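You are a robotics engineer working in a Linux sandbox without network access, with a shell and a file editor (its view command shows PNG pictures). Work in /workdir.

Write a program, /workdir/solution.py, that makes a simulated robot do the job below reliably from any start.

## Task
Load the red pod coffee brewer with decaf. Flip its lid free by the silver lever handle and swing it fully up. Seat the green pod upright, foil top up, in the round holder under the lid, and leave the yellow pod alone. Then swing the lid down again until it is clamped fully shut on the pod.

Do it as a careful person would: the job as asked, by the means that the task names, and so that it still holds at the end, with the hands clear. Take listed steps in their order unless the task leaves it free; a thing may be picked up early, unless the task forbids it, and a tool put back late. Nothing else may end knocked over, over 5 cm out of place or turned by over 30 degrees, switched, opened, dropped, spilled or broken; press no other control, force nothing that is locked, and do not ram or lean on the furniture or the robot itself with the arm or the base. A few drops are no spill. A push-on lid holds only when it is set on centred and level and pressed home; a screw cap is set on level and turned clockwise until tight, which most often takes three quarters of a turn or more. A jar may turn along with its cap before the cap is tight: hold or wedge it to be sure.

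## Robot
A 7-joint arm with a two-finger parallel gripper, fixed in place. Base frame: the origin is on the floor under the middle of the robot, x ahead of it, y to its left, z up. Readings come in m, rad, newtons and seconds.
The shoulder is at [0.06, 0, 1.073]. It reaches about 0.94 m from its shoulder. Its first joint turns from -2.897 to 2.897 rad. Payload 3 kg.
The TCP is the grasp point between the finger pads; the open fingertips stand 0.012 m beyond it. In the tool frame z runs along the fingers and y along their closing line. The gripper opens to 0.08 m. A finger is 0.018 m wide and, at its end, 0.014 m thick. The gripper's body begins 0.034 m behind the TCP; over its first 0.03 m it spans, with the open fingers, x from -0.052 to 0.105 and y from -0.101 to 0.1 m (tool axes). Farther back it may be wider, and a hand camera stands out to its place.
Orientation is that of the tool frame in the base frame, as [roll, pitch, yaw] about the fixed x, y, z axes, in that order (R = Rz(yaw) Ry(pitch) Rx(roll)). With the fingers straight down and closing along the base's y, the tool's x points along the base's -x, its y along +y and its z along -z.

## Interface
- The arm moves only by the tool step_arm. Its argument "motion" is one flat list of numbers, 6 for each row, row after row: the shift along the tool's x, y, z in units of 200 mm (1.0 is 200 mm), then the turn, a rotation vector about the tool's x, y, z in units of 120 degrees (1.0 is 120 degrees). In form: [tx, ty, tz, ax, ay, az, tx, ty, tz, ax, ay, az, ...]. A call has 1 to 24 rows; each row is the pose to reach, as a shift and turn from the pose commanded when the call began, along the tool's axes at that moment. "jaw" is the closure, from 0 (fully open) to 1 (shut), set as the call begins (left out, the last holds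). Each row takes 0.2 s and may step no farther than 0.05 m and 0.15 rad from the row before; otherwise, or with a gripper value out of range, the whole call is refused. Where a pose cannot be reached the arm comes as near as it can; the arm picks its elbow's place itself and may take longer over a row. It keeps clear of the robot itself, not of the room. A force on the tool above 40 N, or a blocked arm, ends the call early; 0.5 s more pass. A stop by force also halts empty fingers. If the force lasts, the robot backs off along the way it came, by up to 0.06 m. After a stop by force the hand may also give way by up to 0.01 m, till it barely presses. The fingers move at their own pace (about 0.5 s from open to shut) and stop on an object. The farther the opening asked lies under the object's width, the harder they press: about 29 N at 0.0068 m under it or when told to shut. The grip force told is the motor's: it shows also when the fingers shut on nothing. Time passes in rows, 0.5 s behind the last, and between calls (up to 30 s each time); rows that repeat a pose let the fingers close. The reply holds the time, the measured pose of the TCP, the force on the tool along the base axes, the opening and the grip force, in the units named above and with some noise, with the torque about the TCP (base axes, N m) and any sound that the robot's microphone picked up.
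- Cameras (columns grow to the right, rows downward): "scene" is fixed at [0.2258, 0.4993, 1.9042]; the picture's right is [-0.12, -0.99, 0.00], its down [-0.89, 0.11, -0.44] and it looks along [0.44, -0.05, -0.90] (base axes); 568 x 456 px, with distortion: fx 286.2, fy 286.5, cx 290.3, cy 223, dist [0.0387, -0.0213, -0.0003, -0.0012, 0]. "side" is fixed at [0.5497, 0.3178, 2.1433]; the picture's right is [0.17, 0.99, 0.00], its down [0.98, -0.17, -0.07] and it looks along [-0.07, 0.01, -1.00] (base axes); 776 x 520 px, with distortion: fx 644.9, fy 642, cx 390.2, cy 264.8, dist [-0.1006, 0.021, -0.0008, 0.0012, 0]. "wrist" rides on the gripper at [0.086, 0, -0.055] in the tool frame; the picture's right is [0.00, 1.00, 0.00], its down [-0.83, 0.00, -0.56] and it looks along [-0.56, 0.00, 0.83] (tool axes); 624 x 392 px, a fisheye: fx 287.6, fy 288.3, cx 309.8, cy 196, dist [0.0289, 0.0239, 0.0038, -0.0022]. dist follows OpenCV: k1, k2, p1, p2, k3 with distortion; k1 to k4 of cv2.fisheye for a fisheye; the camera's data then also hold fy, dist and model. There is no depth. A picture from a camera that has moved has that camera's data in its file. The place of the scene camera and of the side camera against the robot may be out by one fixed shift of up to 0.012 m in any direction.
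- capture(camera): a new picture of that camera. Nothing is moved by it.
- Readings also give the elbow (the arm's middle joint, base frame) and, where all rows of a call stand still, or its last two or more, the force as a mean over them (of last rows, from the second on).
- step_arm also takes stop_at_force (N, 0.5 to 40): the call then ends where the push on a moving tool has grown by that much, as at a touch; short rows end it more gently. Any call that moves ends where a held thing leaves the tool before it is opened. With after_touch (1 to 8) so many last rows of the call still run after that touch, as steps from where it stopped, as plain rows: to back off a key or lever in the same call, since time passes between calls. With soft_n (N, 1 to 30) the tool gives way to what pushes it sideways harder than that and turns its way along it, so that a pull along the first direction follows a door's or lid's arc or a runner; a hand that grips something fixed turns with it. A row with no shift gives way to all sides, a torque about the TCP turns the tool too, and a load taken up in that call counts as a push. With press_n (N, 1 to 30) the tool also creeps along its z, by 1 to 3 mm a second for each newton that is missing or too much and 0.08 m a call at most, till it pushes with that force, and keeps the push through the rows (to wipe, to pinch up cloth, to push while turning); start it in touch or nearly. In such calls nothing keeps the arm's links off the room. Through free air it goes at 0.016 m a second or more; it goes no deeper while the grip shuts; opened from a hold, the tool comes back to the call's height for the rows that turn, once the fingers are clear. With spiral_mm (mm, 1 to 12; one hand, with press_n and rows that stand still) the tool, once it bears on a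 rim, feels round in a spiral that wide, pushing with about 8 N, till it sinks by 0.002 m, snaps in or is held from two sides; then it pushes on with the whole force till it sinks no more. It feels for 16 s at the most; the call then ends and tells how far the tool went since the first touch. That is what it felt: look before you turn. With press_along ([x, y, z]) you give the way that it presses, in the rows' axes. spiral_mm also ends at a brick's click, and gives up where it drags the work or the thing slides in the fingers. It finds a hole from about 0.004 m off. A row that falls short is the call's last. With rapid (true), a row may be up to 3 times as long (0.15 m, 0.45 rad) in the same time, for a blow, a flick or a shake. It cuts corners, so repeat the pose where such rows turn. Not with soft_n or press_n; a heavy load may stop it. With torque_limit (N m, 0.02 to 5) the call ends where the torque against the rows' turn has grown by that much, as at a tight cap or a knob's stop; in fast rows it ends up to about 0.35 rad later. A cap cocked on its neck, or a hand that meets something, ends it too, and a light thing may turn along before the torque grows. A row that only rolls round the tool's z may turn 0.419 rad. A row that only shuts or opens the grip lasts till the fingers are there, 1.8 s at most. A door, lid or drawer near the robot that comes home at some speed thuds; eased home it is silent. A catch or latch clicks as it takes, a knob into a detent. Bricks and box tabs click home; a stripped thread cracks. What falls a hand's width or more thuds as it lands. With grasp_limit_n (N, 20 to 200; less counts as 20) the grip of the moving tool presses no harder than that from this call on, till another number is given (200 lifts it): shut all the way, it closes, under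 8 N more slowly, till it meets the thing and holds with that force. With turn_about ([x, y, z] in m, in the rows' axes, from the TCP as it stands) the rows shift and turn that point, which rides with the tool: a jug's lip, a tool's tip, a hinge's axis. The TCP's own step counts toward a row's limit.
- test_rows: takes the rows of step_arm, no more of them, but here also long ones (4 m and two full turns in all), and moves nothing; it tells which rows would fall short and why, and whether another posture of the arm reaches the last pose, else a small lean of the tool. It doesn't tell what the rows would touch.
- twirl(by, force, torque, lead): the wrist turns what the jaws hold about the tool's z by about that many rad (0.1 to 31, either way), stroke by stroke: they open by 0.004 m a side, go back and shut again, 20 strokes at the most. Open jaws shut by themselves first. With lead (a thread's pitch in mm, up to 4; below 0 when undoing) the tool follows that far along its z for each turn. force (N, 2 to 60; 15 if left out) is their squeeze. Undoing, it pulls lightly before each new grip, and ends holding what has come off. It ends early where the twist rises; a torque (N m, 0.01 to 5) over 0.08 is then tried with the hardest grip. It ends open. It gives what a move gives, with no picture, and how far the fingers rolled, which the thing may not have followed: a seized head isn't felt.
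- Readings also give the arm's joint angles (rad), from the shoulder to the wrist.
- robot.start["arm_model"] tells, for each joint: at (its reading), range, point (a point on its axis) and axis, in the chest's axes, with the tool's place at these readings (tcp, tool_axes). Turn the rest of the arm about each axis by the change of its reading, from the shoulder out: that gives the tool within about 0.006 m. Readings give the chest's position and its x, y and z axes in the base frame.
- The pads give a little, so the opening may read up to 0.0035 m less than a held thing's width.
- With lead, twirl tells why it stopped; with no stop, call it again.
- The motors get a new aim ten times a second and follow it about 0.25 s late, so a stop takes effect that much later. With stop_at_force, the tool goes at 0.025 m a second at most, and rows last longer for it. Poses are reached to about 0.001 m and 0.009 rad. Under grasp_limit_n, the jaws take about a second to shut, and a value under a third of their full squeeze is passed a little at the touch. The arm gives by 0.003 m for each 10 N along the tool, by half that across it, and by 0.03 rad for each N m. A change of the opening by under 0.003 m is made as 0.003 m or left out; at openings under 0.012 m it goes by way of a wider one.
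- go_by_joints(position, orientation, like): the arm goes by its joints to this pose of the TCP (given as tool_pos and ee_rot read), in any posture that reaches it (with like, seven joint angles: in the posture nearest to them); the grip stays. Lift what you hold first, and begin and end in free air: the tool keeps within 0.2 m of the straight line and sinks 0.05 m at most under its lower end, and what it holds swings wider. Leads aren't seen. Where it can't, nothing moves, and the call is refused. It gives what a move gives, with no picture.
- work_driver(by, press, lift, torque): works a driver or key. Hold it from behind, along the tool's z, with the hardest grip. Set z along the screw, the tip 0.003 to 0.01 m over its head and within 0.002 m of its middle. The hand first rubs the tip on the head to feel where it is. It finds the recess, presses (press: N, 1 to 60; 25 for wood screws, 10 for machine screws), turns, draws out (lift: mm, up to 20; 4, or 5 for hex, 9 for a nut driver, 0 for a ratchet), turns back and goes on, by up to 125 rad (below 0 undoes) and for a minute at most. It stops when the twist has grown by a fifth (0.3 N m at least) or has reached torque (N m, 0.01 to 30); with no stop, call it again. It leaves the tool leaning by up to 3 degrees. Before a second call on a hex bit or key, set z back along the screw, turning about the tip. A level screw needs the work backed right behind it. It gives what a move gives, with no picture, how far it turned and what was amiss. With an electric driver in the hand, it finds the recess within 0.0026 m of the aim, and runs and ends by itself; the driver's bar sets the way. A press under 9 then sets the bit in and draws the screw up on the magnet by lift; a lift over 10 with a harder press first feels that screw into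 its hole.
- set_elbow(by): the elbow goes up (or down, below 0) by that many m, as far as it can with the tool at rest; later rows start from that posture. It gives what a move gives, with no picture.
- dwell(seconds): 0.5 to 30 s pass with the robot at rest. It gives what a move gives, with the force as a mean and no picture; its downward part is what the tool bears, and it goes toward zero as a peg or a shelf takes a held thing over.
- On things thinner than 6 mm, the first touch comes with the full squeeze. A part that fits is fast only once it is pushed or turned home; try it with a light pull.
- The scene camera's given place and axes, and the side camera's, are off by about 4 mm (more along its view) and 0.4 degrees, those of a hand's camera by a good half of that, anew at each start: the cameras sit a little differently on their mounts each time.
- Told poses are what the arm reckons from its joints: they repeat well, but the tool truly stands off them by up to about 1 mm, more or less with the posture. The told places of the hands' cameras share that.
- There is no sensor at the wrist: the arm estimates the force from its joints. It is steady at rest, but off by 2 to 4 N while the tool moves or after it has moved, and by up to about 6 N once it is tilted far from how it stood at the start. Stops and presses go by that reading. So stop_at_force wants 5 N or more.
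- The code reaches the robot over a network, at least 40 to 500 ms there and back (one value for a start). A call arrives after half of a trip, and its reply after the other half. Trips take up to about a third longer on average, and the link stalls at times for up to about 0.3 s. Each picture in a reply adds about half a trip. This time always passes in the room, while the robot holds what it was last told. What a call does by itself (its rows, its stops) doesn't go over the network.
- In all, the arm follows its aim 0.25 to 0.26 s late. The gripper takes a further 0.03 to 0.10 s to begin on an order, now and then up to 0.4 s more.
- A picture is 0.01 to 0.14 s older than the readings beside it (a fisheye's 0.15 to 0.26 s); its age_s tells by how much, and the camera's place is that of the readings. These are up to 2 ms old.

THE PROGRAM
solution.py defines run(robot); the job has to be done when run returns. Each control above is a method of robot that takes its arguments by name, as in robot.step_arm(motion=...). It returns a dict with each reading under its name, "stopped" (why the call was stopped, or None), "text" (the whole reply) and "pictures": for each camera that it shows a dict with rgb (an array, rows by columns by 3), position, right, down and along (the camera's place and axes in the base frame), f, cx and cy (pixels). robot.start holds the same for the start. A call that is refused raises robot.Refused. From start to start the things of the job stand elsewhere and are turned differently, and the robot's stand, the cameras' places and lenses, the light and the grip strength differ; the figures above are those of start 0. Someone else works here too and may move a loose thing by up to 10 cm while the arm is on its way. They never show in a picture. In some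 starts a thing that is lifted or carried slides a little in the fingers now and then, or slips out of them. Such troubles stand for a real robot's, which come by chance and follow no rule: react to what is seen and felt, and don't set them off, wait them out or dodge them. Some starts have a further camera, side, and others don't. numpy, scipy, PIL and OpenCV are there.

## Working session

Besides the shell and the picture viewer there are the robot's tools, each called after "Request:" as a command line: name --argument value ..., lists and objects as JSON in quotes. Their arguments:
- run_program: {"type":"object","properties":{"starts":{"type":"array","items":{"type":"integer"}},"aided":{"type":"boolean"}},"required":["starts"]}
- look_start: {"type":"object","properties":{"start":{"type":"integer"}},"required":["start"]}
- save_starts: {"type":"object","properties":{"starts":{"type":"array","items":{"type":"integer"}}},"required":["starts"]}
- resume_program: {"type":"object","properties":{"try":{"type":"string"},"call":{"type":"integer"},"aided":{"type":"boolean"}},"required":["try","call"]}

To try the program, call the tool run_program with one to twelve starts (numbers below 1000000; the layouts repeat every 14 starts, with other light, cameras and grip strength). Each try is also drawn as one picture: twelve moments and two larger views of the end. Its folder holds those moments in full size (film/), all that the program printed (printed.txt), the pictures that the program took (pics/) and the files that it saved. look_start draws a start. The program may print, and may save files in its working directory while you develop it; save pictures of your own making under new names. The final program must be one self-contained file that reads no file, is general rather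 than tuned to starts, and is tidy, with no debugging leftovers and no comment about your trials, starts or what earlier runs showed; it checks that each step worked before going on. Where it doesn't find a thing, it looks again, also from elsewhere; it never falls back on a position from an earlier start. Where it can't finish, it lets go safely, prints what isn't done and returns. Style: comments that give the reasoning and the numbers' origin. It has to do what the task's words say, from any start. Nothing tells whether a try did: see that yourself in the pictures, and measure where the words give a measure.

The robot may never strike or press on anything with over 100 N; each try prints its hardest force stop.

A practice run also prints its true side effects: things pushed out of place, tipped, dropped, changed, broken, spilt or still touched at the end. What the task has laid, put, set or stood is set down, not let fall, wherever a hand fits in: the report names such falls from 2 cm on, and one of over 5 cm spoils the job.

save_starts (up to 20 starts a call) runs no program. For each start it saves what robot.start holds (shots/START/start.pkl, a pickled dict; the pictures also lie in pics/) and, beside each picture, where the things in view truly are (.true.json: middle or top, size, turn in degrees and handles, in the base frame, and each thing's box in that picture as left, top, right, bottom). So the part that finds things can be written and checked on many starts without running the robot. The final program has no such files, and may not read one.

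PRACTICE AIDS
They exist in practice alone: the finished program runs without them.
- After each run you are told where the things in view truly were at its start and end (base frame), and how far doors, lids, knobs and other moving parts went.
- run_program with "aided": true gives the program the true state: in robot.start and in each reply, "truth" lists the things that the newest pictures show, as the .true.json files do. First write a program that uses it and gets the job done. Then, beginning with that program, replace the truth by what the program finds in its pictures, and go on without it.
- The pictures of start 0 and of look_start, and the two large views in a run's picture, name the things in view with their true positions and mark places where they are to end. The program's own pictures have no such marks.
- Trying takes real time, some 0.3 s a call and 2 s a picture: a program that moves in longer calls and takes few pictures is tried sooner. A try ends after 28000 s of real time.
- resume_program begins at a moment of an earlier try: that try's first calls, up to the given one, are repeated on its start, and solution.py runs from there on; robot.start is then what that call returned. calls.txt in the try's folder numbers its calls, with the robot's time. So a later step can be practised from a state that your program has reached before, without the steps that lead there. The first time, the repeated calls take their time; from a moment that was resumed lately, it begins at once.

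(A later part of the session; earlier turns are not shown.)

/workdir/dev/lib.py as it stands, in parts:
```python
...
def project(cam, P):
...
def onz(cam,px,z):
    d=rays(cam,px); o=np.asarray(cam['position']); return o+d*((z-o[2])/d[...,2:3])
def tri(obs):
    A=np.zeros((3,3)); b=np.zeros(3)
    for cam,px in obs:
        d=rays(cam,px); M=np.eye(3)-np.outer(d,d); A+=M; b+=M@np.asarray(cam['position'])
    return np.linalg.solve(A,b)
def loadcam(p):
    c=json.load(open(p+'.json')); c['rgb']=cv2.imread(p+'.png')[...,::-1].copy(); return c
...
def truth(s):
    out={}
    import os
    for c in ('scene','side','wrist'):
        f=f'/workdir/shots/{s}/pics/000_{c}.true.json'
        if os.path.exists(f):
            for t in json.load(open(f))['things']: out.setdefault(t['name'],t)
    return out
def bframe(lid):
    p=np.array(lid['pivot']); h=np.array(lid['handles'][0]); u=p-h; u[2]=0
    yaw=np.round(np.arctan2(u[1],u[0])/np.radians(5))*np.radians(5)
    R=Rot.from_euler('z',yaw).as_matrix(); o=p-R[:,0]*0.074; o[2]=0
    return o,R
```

Request:
run_program --starts '[4]' --aided true

```text
start 4: the program ran to its end; ended at 29 s after 21 calls; force stops 0; side effects: pressed on door frame with the arm or base; picture: runs/003_start4/film.png
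truly, at the start (base frame, m): brewer lid middle [0.625, 0.378, 1.213], turned to -0.0 degrees (shut 0.0, open 95.0); decaf pod middle [0.348, 0.286, 0.92], turned -97.0 degrees; brewer pod holder top [0.63, 0.383, 1.179], turned -45.0 degrees; back window lock middle [0.631, -0.001, 1.573], turned to 0.0 degrees (shut 0.0, open 100.0); back window middle [0.638, 0.005, 1.315], slid to 0.0 (shut 0.0, open 0.36)
truly, at the end (base frame, m): brewer lid middle [0.625, 0.378, 1.213], turned to -0.0 degrees (shut 0.0, open 95.0); decaf pod middle [0.348, 0.286, 0.92], turned -97.0 degrees; brewer pod holder top [0.63, 0.383, 1.179], turned -45.0 degrees; small cup button middle [0.702, 0.497, 1.214], slid to -0.0 (shut 0.0, open 0.004); large cup button middle [0.745, 0.455, 1.214], slid to -0.0 (shut 0.0, open 0.004); pod coffee brewer middle [0.696, 0.448, 1.055], turned -45.0 degrees; back window middle [0.638, 0.005, 1.315], slid to 0.0 (shut 0.0, open 0.36); brewer water tank middle [0.789, 0.541, 1.032], turned -45.0 degrees; breakfast blend pod middle [0.255, 0.424, 0.92], turned -135.0 degrees; sugar jar lid middle [0.527, 0.668, 1.055], turned -135.0 degrees
truly, parts that move: brewer lid turns from 0 (shut) to 95 (open) degrees: -0 at the start, -0 to -0 on the way, -0 at the end; back window lock turns from 0 (shut) to 100 (open) degrees: 0 at the start, 0 to 0 on the way, 0 at the end; back window slides from 0 (shut) to 360 (open) mm: 0 at the start, 0 to 0 on the way, 0 at the end; small cup button slides from 0 (shut) to 4 (open) mm: -0 at the start, -0 to -0 on the way, -0 at the end; large cup button slides from 0 (shut) to 4 (open) mm: -0 at the start, -0 to -0 on the way, -0 at the end
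8  0.92  ] 0
 t=19.3 p [-0.157   0.0004  1.2199] z [ 0.74 -0.01 -0.67] F [ 3.7 -1.6  1.6] w 0.0802 0.0 q [ 1.76 -0.99 -1.04  2.36 -1.19  0.71 -1.07] elb [-0.75 -0.11  1.28] | stopped in row 2: the arm was blocked (forearm on something outside); the commanded pose is now the measured one | ["joints allow a turn about the tool's z of: [4.538, -2.618]", 'the forearm leant on something, up to 17 N', 'hardest press of base, trunk or arm so far: 101 N', 'stops so far: 2', 'stopped in row 2: the arm was blocked (forearm on something outside); the commanded pose is now the measured one'] []
   lid -0.0 [-0.0837 -0.0007  1.2   ]
   pod [-0.2675  0.1308  0.92  ] 0
 t=22.6 p [-0.1536 -0.0001  1.2111] z [ 0.93 -0.01 -0.36] F [ 3.  -0.6  1.9] w 0.0802 0.0 q [ 1.73 -0.96 -1.19  2.4  -1.88  0.29 -0.52] elb [-0.75 -0.11  1.28] | stopped in row 5: the arm was blocked; the commanded pose is now the measured one | ["joints allow a turn about the tool's z of: [2.793, -2.793]", 'the forearm leant on something, up to 62 N', 'hardest press of base, trunk or arm so far: 101 N', 'stops so far: 3', 'stopped in row 5: the arm was blocked; the commanded pose is now the measured one'] []
 t=28.2 p [-0.1509 -0.0003  1.2214] z [ 0.99 -0.04 -0.13] F [ 2.5 -1.8 -0.6] w 0.0802 0.1 q [ 1.74 -0.94 -1.16  2.35 -2.61  0.26 -1.14] elb [-0.75 -0.1   1.29] | stopped in row 13: the arm was blocked (forearm on something outside); the commanded pose is now the measured one | ["joints allow a turn about the tool's z of: [4.014, -2.967]", 'the forearm leant on something, up to 72 N', 'hardest press of base, trunk or arm so far: 101 N', 'stops so far: 4', 'stopped in row 13: the arm was blocked (forearm on something outside); the commanded pose is now the measured one'] []
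   lid -0.0 [-0.0837 -0.0007  1.2   ]
   pod [-0.2675  0.1308  0.92  ] 0
t: 28.2
tool_pos: [0.5232, 0.2758, 1.2214]
ee_rot: [-2.147, -1.328, -0.26]
force: [3.0, 0.5, -0.6]
ft_torque: [0.48, 0.39, -0.1]
gripper_width: 0.0802
finger_force: 0.1
joint angles: [1.738, -0.939, -1.161, 2.347, -2.611, 0.264, -1.136]
elbow: [0.1738, -0.22, 1.2861]
joints allow a turn about the tool's z of: [4.014, -2.967]
the forearm leant on something, up to 72 N
chest position: [0.0007, -0.0007, 1.0729]
chest axes: [[1.0, 0.0, -0.0009], [0.0, 1.0, 0.0007], [0.0009, -0.0007, 1.0]]
hardest press of base, trunk or arm so far: 101 N
stops so far: 4
stopped in row 13: the arm was blocked (forearm on something outside); the commanded pose is now the measured one
```

```bash
cd /workdir; ls runs/003_start4 runs/003_start4/*/; cat runs/003_start4/printed.txt | cut -c1-420; cat runs/003_start4/calls.txt | cut -c1-200
```

```text
runs/003_start4:
calls.txt
film
film.png
pics
printed.txt
solution.py

runs/003_start4/film/:
00_0s.png
01_0s.png
02_6s.png
03_6s.png
04_13s.png
05_13s.png
06_18s.png
07_18s.png
08_28s.png
09_28s.png
10_29s.png
11_29s.png

runs/003_start4/pics/:
000_scene.json
000_scene.png
000_side.json
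000_side.png
000_wrist.json
000_wrist.png
002_wrist.json
002_wrist.png
004_wrist.json
004_wrist.png
007_wrist.json
007_wrist.png
009_wrist.json
009_wrist.png
011_wrist.json
011_wrist.png
014_wrist.json
014_wrist.png
016_wrist.json
016_wrist.png
017_scene.json
017_scene.png
018_side.json
018_side.png
020_wrist.json
020_wrist.png
024_wrist.json
024_wrist.png
dict_keys(['stopped', 'text', 't', 'tool_pos', 'ee_rot', 'force', 'ft_torque', 'gripper_width', 'finger_force', 'joint angles', 'elbow', 'chest position', 'chest axes', 'truth', 'pictures', 'arm_model'])
[{'name': 'brewer lid', 'centre': [0.625, 0.378, 1.213], 'handles': [[0.571, 0.323, 1.2]], 'moves': 'turns', 'axis': [-0.71, 0.71, 0.0], 'pivot': [0.682, 0.435, 1.226], 'now': -0.0, 'shut_open': [0.0, 95.0]}, {'name': 'decaf pod', 'centre': [0.348, 0.286, 0.92], 'size': [0.047, 0.047, 0.041], 'yaw': -97.0, 'tilt': 0, 'foot_top_z': [0.9, 0.941]}, {'name': 'brewer pod holder', 'top': [0.63, 0.383, 1.179], 'size': [0.05
start t=0.0 p [-0.3864  0.1094  1.5126] z [-0.  0. -1.] F [0. 0. 0.] w 0.0802 0.0 q [ 0.61 -0.34  0.06  1.16  0.03  2.32  0.68] elb [-0.7   0.14  1.4 ] | None | [] ['scene', 'wrist', 'side']
 t=2.0 p [-0.2502  0.0996  1.4505] z [ 0. -0. -1.] F [ 2.1 -1.8  2.6] w 0.0802 0.0 q [ 0.7  -0.12  0.01  1.18  0.    2.08 -0.08] elb [-0.63  0.13  1.4 ] | None | ["joints allow a turn about the tool's z of: [2.094, -3.491]"] []
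   lid -0.0 [-0.0837 -0.0007  1.2   ]
   pod [-0.2675  0.1308  0.92  ] 0
 t=4.0 p [-0.1202  0.0501  1.4   ] z [ 0.17 -0.   -0.99] F [ 1.1 -1.7  1.5] w 0.0802 0.0 q [ 0.65  0.06 -0.02  1.17  0.03  1.74 -0.15] elb [-0.57  0.12  1.38] | None | ["joints allow a turn about the tool's z of: [2.094, -3.491]"] []
   lid -0.0 [-0.0837 -0.0007  1.2   ]
   pod [-0.2675  0.1308  0.92  ] 0
 t=5.8 p [-0.0596  0.0003  1.3297] z [ 0.34 -0.   -0.94] F [ 1.7 -0.7 -0.2] w 0.0802 0.1 q [ 0.6   0.05 -0.05  1.44  0.08  1.31 -0.24] elb [-0.58  0.11  1.38] | None | ["joints allow a turn about the tool's z of: [2.269, -3.316]"] []
   lid -0.0 [-0.0837 -0.0007  1.2   ]
   pod [-0.2675  0.1308  0.92  ] 0
 t=7.4 p [-0.1397 -0.0001  1.2795] z [ 0.34  0.   -0.94] F [ 1.6 -0.2  0.2] w 0.0802 0.0 q [ 0.58 -0.23 -0.06  1.9   0.09  1.14 -0.29] elb [-0.67  0.13  1.4 ] | None | ["joints allow a turn about the tool's z of: [2.443, -3.491]"] []
   lid -0.0 [-0.0837 -0.0007  1.2   ]
   pod [-0.2675  0.1308  0.92  ] 0
 t=9.4 p [-0.1605 -0.0004  1.22  ] z [ 0.71  0.   -0.71] F [ 2.8 -1.3  0.8] w 0.0802 0.0 q [ 0.7  -0.44 -0.17  2.43  0.3   0.4  -0.48] elb [-0.74  0.12  1.39] | None | ["joints allow a turn about the tool's z of: [2.967, -4.189]"] []
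   lid -0.0 [-0.0837 -0.0007  1.2   ]
   pod [-0.2675  0.1308  0.92  ] 0
 t=13.0 p [-0.1595  0.0001  1.2204] z [ 0.7   0.   -0.71] F [ 0.4 -1.7 -1.6] w 0.0802 0.0 q [ 1.02 -0.49 -0.48  2.44 -0.06  0.39 -1.8 ] elb [-0.75  0.08  1.39] | None | ["joints allow a turn about the tool's z of: [4.538, -2.618]"] []
   lid -0.0 [-0.0837 -0.0007  1.2   ]
   pod [-0.2675  0.1308  0.92  ] 0
 t=16.9 p [-0.1593  0.0006  1.219 ] z [ 0.72 -0.01 -0.69] F [ 2.6 -2.1  0.2] w 0.0802 0.0 q [ 1.76 -0.98 -1.03  2.35 -1.15  0.73 -1.09] elb [-0.75 -0.1   1.29] | stopped in row 2: the arm was blocked (forearm on something outside); the commanded pose is now the measured one | ["joints allow a turn about the tool's z of: [4.538, -2.618]", 'the forearm leant on something, up to 111 N', 'hardest press of base, trunk or 
   lid -0.0 [-0.0837 -0.0007  1.2   ]
   pod [-0.2675  0.1308  0.92  ] 0
   lid -0.0 [-0.0837 -0.0007  1.2   ]
   pod [-0.2675  0.1308  0.92  ] 0
   lid -0.0 [-0.0837 -0.0007  1.2   ]
   pod [-0.2675  0.1308  0.92  ] 0
 t=19.3 p [-0.157   0.0004  1.2199] z [ 0.74 -0.01 -0.67] F [ 3.7 -1.6  1.6] w 0.0802 0.0 q [ 1.76 -0.99 -1.04  2.36 -1.19  0.71 -1.07] elb [-0.75 -0.11  1.28] | stopped in row 2: the arm was blocked (forearm on something outside); the commanded pose is now the measured one | ["joints allow a turn about the tool's z of: [4.538, -2.618]", 'the forearm leant on something, up to 17 N', 'hardest press of base, trunk or a
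   lid -0.0 [-0.0837 -0.0007  1.2   ]
   pod [-0.2675  0.1308  0.92  ] 0
 t=22.6 p [-0.1536 -0.0001  1.2111] z [ 0.93 -0.01 -0.36] F [ 3.  -0.6  1.9] w 0.0802 0.0 q [ 1.73 -0.96 -1.19  2.4  -1.88  0.29 -0.52] elb [-0.75 -0.11  1.28] | stopped in row 5: the arm was blocked; the commanded pose is now the measured one | ["joints allow a turn about the tool's z of: [2.793, -2.793]", 'the forearm leant on something, up to 62 N', 'hardest press of base, trunk or arm so far: 101 N', 'stops so fa
 t=28.2 p [-0.1509 -0.0003  1.2214] z [ 0.99 -0.04 -0.13] F [ 2.5 -1.8 -0.6] w 0.0802 0.1 q [ 1.74 -0.94 -1.16  2.35 -2.61  0.26 -1.14] elb [-0.75 -0.1   1.29] | stopped in row 13: the arm was blocked (forearm on something outside); the commanded pose is now the measured one | ["joints allow a turn about the tool's z of: [4.014, -2.967]", 'the forearm leant on something, up to 72 N', 'hardest press of base, trunk or 
   lid -0.0 [-0.0837 -0.0007  1.2   ]
   pod [-0.2675  0.1308  0.92  ] 0
t: 28.2
tool_pos: [0.5232, 0.2758, 1.2214]
ee_rot: [-2.147, -1.328, -0.26]
force: [3.0, 0.5, -0.6]
ft_torque: [0.48, 0.39, -0.1]
gripper_width: 0.0802
finger_force: 0.1
joint angles: [1.738, -0.939, -1.161, 2.347, -2.611, 0.264, -1.136]
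elbow: [0.1738, -0.22, 1.2861]
joints allow a turn about the tool's z of: [4.014, -2.967]
the forearm leant on something, up to 72 N
chest position: [0.0007, -0.0007, 1.0729]
chest axes: [[1.0, 0.0, -0.0009], [0.0, 1.0, 0.0007], [0.0009, -0.0007, 1.0]]
hardest press of base, trunk or arm so far: 101 N
stops so far: 4
stopped in row 13: the arm was blocked (forearm on something outside); the commanded pose is now the measured one
1 2.0 s step_arm
2 2.2 s capture
3 4.0 s step_arm
4 4.2 s capture
5 5.8 s step_arm
6 6.0 s capture
7 7.4 s step_arm
8 7.6 s capture
9 9.4 s step_arm
10 9.6 s capture
11 13.0 s step_arm
12 13.2 s capture
13 16.9 s step_arm
14 17.6 s capture
15 17.9 s capture
16 18.2 s capture
17 19.3 s step_arm
18 19.5 s capture
19 22.6 s step_arm
20 28.2 s step_arm
21 28.4 s capture
```

View /workdir/runs/003_start4/film.png

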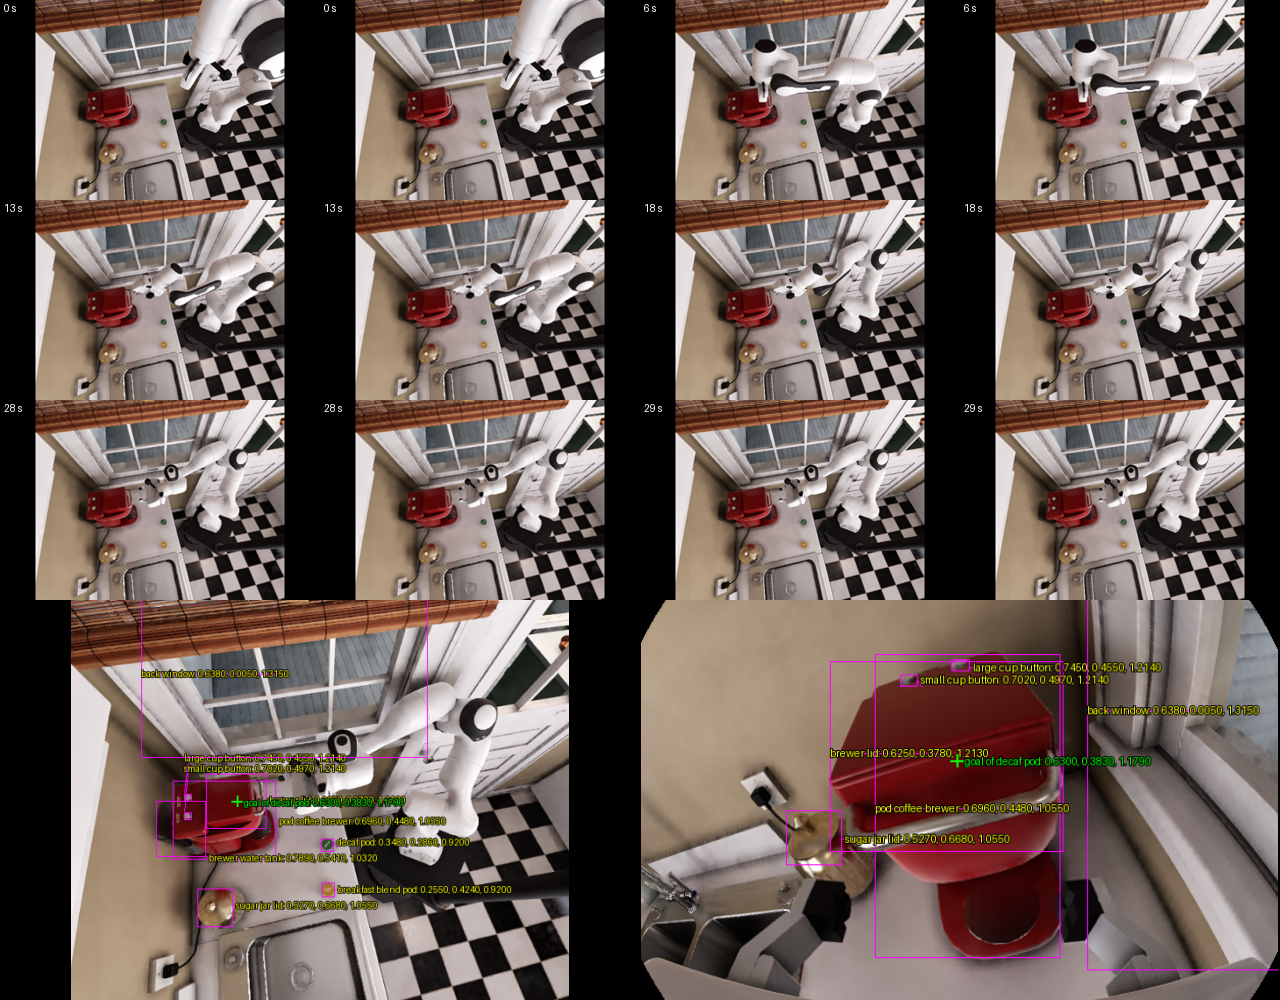

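```bash
cd /workdir; cat > dev/mont.py <<'EOF'
import sys,cv2,numpy as np,glob
def mont(files,out,cols=3,scale=1.0,gam=0.8):
    ims=[]
    for f in files:
        im=cv2.imread(f) if isinstance(f,str) else f
        if scale!=1: im=cv2.resize(im,None,fx=scale,fy=scale,interpolation=cv2.INTER_CUBIC if scale>1 else cv2.INTER_AREA)
        im=(255*(im/255.)**gam).astype(np.uint8)
        if isinstance(f,str): cv2.putText(im,'/'.join(f.split('/')[-3::2])[:-4],(5,18),0,0.55,(0,255,255),1)
        ims.append(im)
    h=max(i.shape[0] for i in ims); w=max(i.shape[1] for i in ims)
    ims=[cv2.copyMakeBorder(i,0,h-i.shape[0],0,w-i.shape[1],0) for i in ims]
    while len(ims)%cols: ims.append(np.zeros_like(ims[0]))
    cv2.imwrite(out,np.vstack([np.hstack(ims[i:i+cols]) for i in range(0,len(ims),cols)]))
if __name__=='__main__':
    mont(sys.argv[4:],sys.argv[1],int(sys.argv[2]),float(sys.argv[3]))
EOF
python3 dev/mont.py /tmp/a.png 3 1 runs/003_start4/pics/0{02,04,07,09,11,14,16,20,24}_wrist.png
```

```text
(no output)
```

View /tmp/a.png

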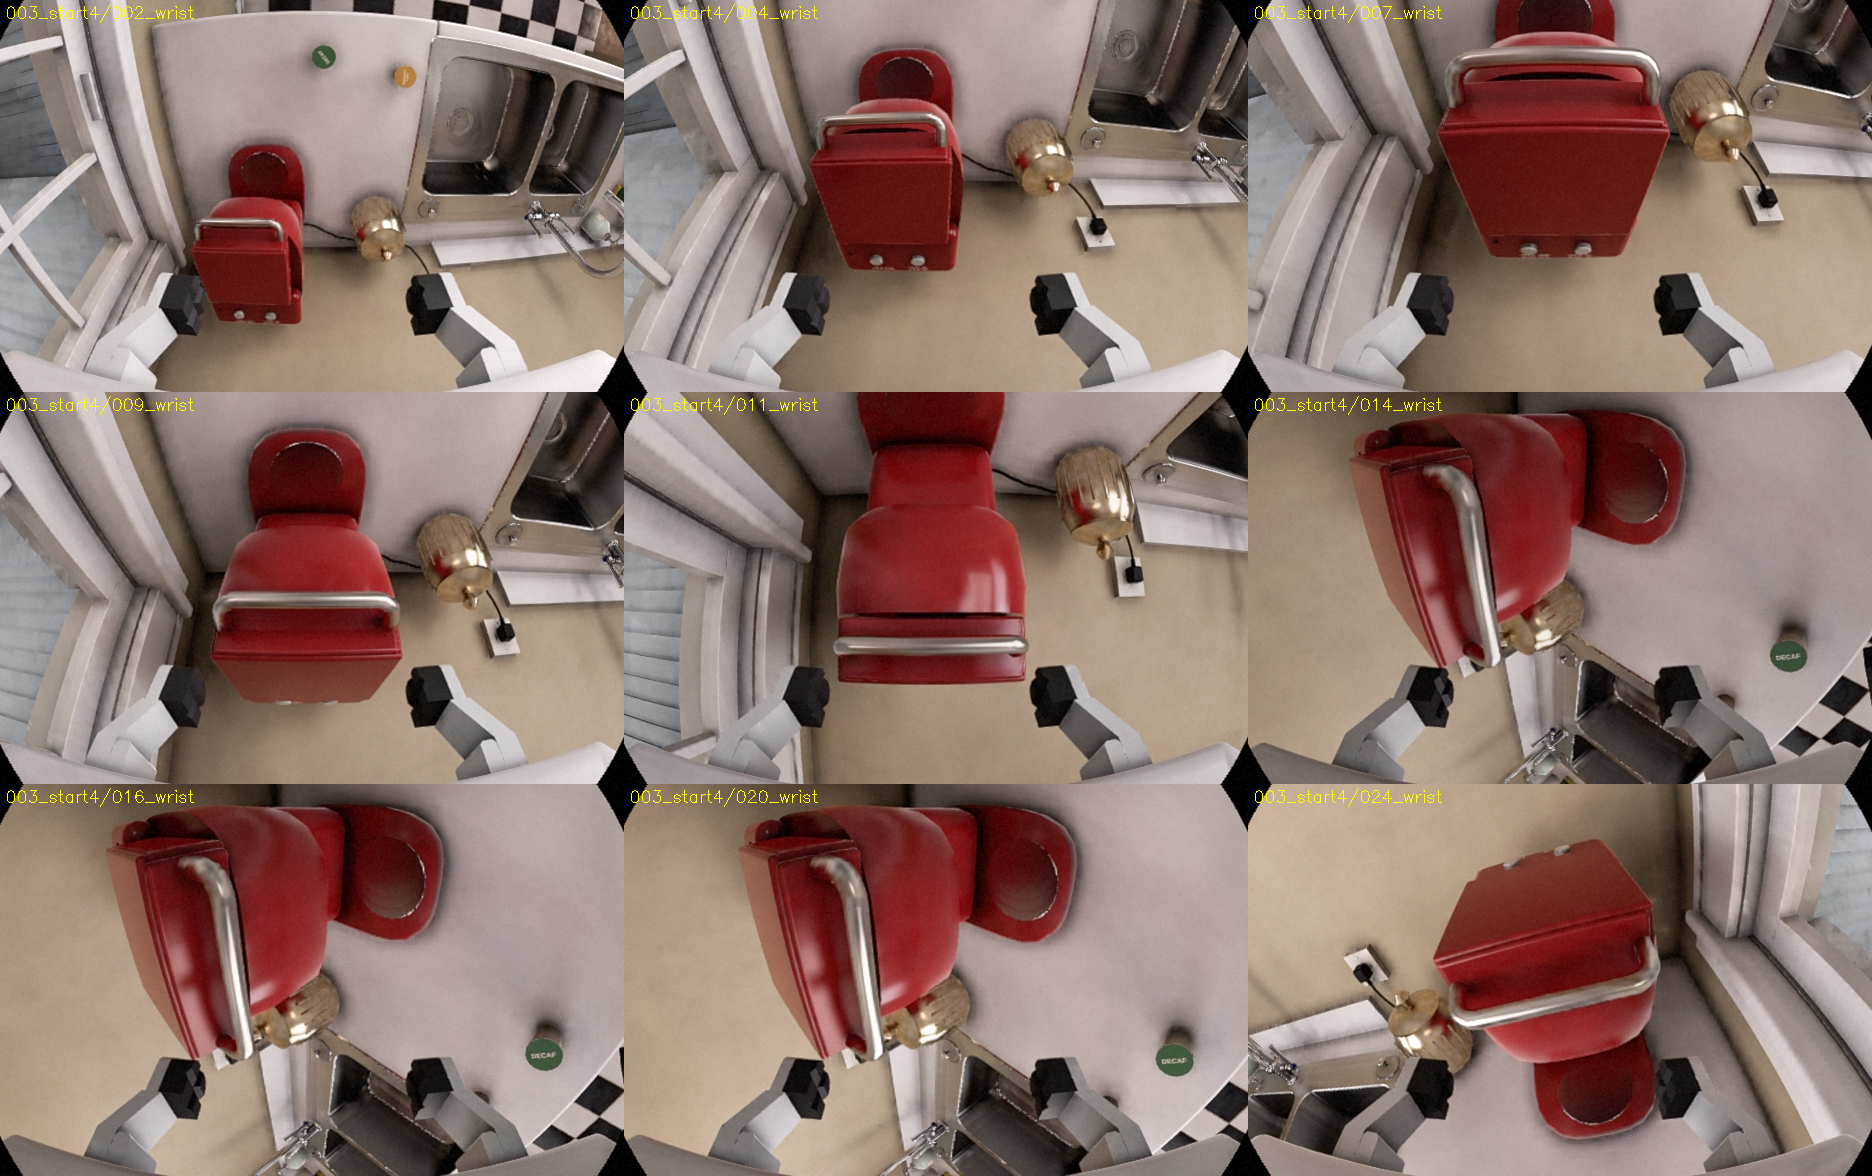

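```bash
cd /workdir; cat > dev/zoom.py <<'EOF'
import sys,cv2,numpy as np
def zoom(f,x0,y0,x1,y1,k,gam=0.7,grid=20):
    im=cv2.imread(f) if isinstance(f,str) else f
    M=np.array([[k,0,-k*x0],[0,k,-k*y0]],float)
    o=cv2.warpAffine(im,M,(int((x1-x0)*k),int((y1-y0)*k)),flags=cv2.INTER_CUBIC)
    o=(255*(o/255.)**gam).astype(np.uint8)
    if grid:
      for x in range(int(np.ceil(x0/grid))*grid,x1,grid):
        cv2.line(o,(int((x-x0)*k),0),(int((x-x0)*k),8),(0,255,255),1); cv2.putText(o,str(x),(int((x-x0)*k)-12,20),0,0.4,(0,255,255),1)
        for y in range(int(np.ceil(y0/grid))*grid,y1,grid): cv2.circle(o,(int((x-x0)*k),int((y-y0)*k)),1,(255,255,0),-1)
      for y in range(int(np.ceil(y0/grid))*grid,y1,grid):
        cv2.putText(o,str(y),(2,int((y-y0)*k)+4),0,0.4,(0,255,255),1)
    return o
if __name__=='__main__':
    cv2.imwrite(sys.argv[1],zoom(sys.argv[2],*map(int,sys.argv[3:8])))
EOF
python3 -c "
import sys; sys.path.insert(0,'dev')
from zoom import *; from mont import mont
d='runs/003_start4/pics/'
mont([zoom(d+'007_wrist.png',180,30,440,270,3.6),zoom(d+'009_wrist.png',180,100,440,340,3.6),zoom(d+'014_wrist.png',80,10,340,290,3.1),zoom(d+'024_wrist.png',170,40,430,280,3.6)],'/tmp/a.png',2,1,1)
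"
```

```text
(no output)
```

View /tmp/a.png

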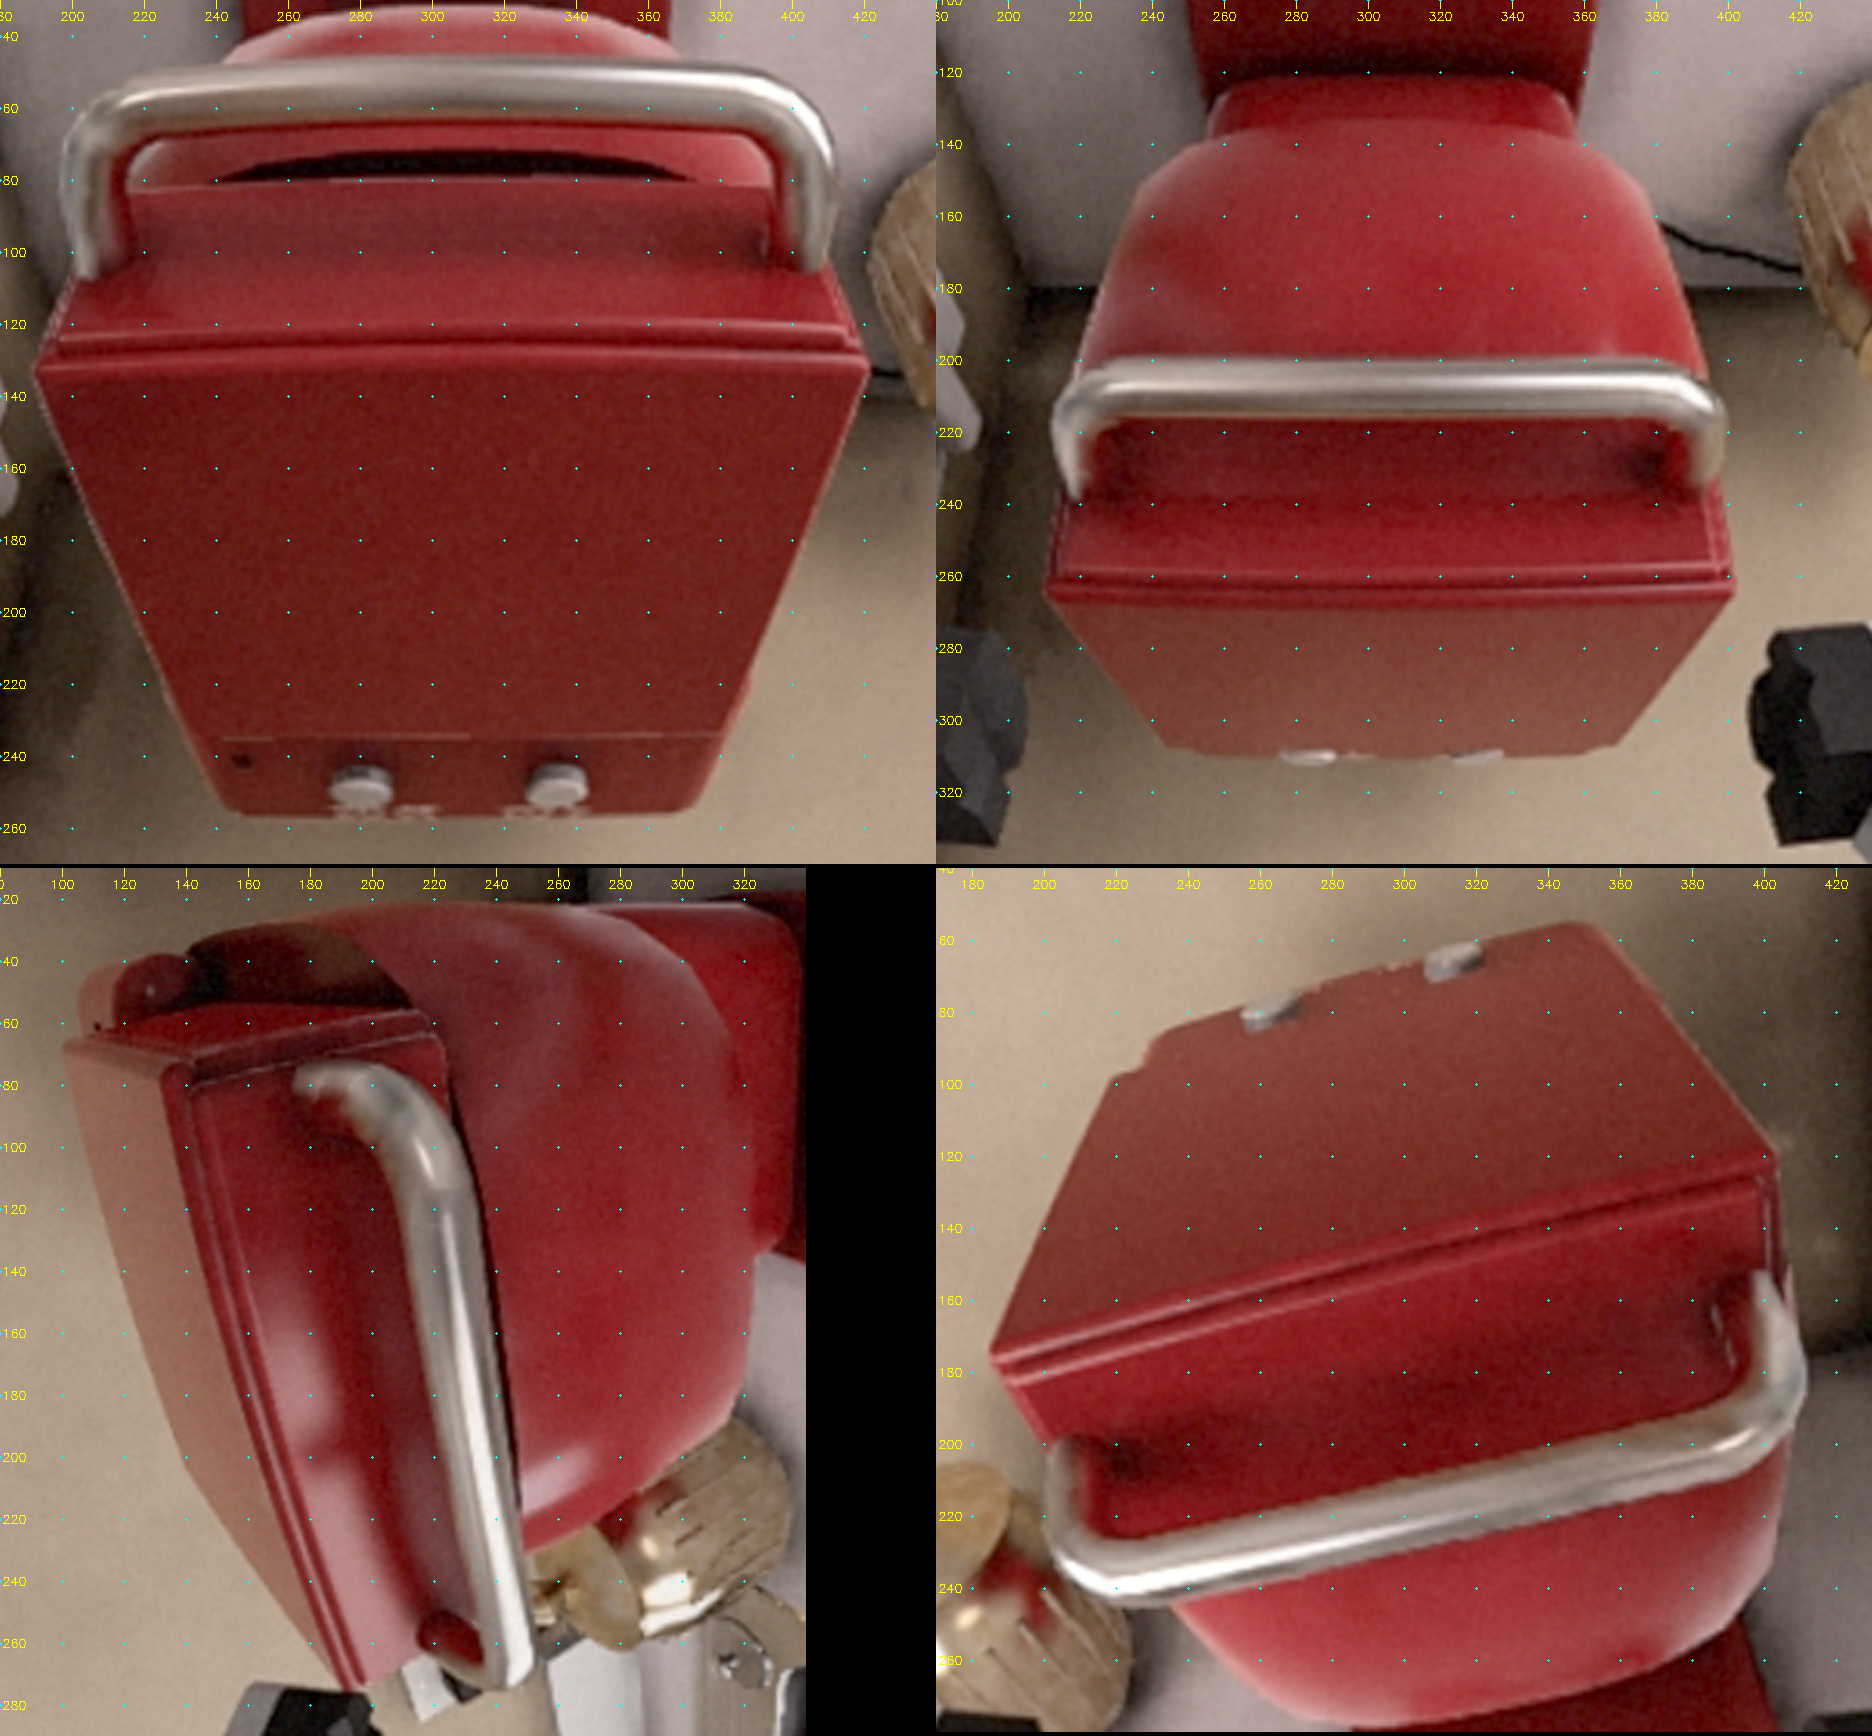

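```bash
cd /workdir; python3 -c "
import sys; sys.path.insert(0,'dev')
from lib import *
np.set_printoptions(precision=4,suppress=True)
d='runs/003_start4/pics/'
C={k:loadcam(d+f'{k:03d}_wrist') for k in (2,4,7,9,11,14,24)}
o,R=bframe(truth(4)['brewer lid'])
def T(n,l):
    P=tri([(C[k],p) for k,p in l]); print(n,(P-o)@R,[np.round(project(C[k],P)-p,1) for k,p in l])
T('front top -v',[(7,(190.5,134)),(9,(210.5,265)),(14,(133,73)),(24,(403,119))])
T('front top +v',[(7,(421,133)),(9,(401.5,264.5)),(24,(185.5,174.5))])
T('rear top -v',[(7,(232,235)),(9,(243,306)),(14,(101,66))])
T('rear top +v',[(7,(381,234)),(9,(369,306)),(24,(218,98))])
T('handle root -v',[(7,(208,101)),(9,(221,232)),(14,(182,82)),(24,(395,158))])
T('handle root +v',[(7,(403,100)),(9,(390,231)),(24,(208,204))])
T('btn -v',[(7,(280,249)),(24,(313,64))])
T('btn +v',[(7,(334.5,249)),(24,(262,78.5))])
h=o+R@[-0.084,0,1.2]
for k in C: print(k,project(C[k],h),np.linalg.norm(h-C[k]['position']))
for px in [(305,45.5),(305,65),(196.5,80),(214,80),(412,80),(394,80)]: print(px,(onz(C[7],px,1.2)-o)@R)
for px in [(305,199.5),(305,217),(213,218),(399,218)]: print(px,(onz(C[9],px,1.2)-o)@R)
for px in [(305,80),(305,71.5),(305,32)]: print(px,(onz(C[7],px,1.178)-o)@R)
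"

```

```text
front top -v [-0.0525 -0.0685  1.2268] [array([ 2.1, -2.9]), array([ 2.2, -1. ]), array([2.7, 1.2]), array([ 4.6, -7.5])]
front top +v [-0.0516  0.0673  1.2269] [array([ 2. , -1.6]), array([1.7, 0.7]), array([ 3.7, -1.7])]
rear top -v [ 0.0688 -0.0703  1.2282] [array([ 0.9, -1.9]), array([0.7, 1.7]), array([-0.3, -1.8])]
rear top +v [0.0723 0.0677 1.2261] [array([ 1.8, -1.3]), array([1.7, 1. ]), array([ 3.5, -1.1])]
handle root -v [-0.0611 -0.0602  1.2061] [array([ 2.5, -3.3]), array([3.9, 1.1]), array([2.5, 0.5]), array([ 6.7, -5.7])]
handle root +v [-0.0588  0.0603  1.2043] [array([ 2.9, -1.7]), array([2.1, 1.9]), array([ 5.3, -0.9])]
btn -v [ 0.1232 -0.0294  1.2158] [array([ 2.8, -1.6]), array([ 2.1, -2.3])]
btn +v [0.1216 0.0293 1.2169] [array([ 2.6, -1.3]), array([ 2.1, -1.9])]
2 [238.0116 222.6306] 0.4064316699430515
4 [256.066  117.8558] 0.2753655126000045
7 [308.3623  54.591 ] 0.16793340867526266
9 [309.0914 209.0007] 0.18455492625959224
11 [309.0398 255.2996] 0.17514154430355333
14 [234.0424 200.0412] 0.15302522166805074
24 [308.5999 212.9616] 0.15561656009279595
(305, 45.5) [-0.0897 -0.0018  1.2   ]
(305, 65) [-0.0773 -0.002   1.2   ]
(196.5, 80) [-0.0711 -0.0686  1.2   ]
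(214, 80) [-0.0699 -0.0574  1.2   ]
(412, 80) [-0.0698  0.0629  1.2   ]
(394, 80) [-0.0689  0.0515  1.2   ]
(305, 199.5) [-0.0946 -0.0025  1.2   ]
(305, 217) [-0.0742 -0.0027  1.2   ]
(213, 218) [-0.0716 -0.0673  1.2   ]
(399, 218) [-0.0725  0.0626  1.2   ]
(305, 80) [-0.0537 -0.0026  1.178 ]
(305, 71.5) [-0.0604 -0.0025  1.178 ]
(305, 32) [-0.0889 -0.0021  1.178 ]
```

```bash
cd /workdir; python3 -c "
import sys; sys.path.insert(0,'dev')
from zoom import *; from mont import mont
mont([zoom('shots/%d/pics/000_%s.png'%(s,c),0,0,568,456,1.6,1,40) for s,c in [(7,'scene'),(5,'scene'),(19,'scene'),(21,'scene')]],'/tmp/a.png',2,1,1)
"
```

```text
(no output)
```

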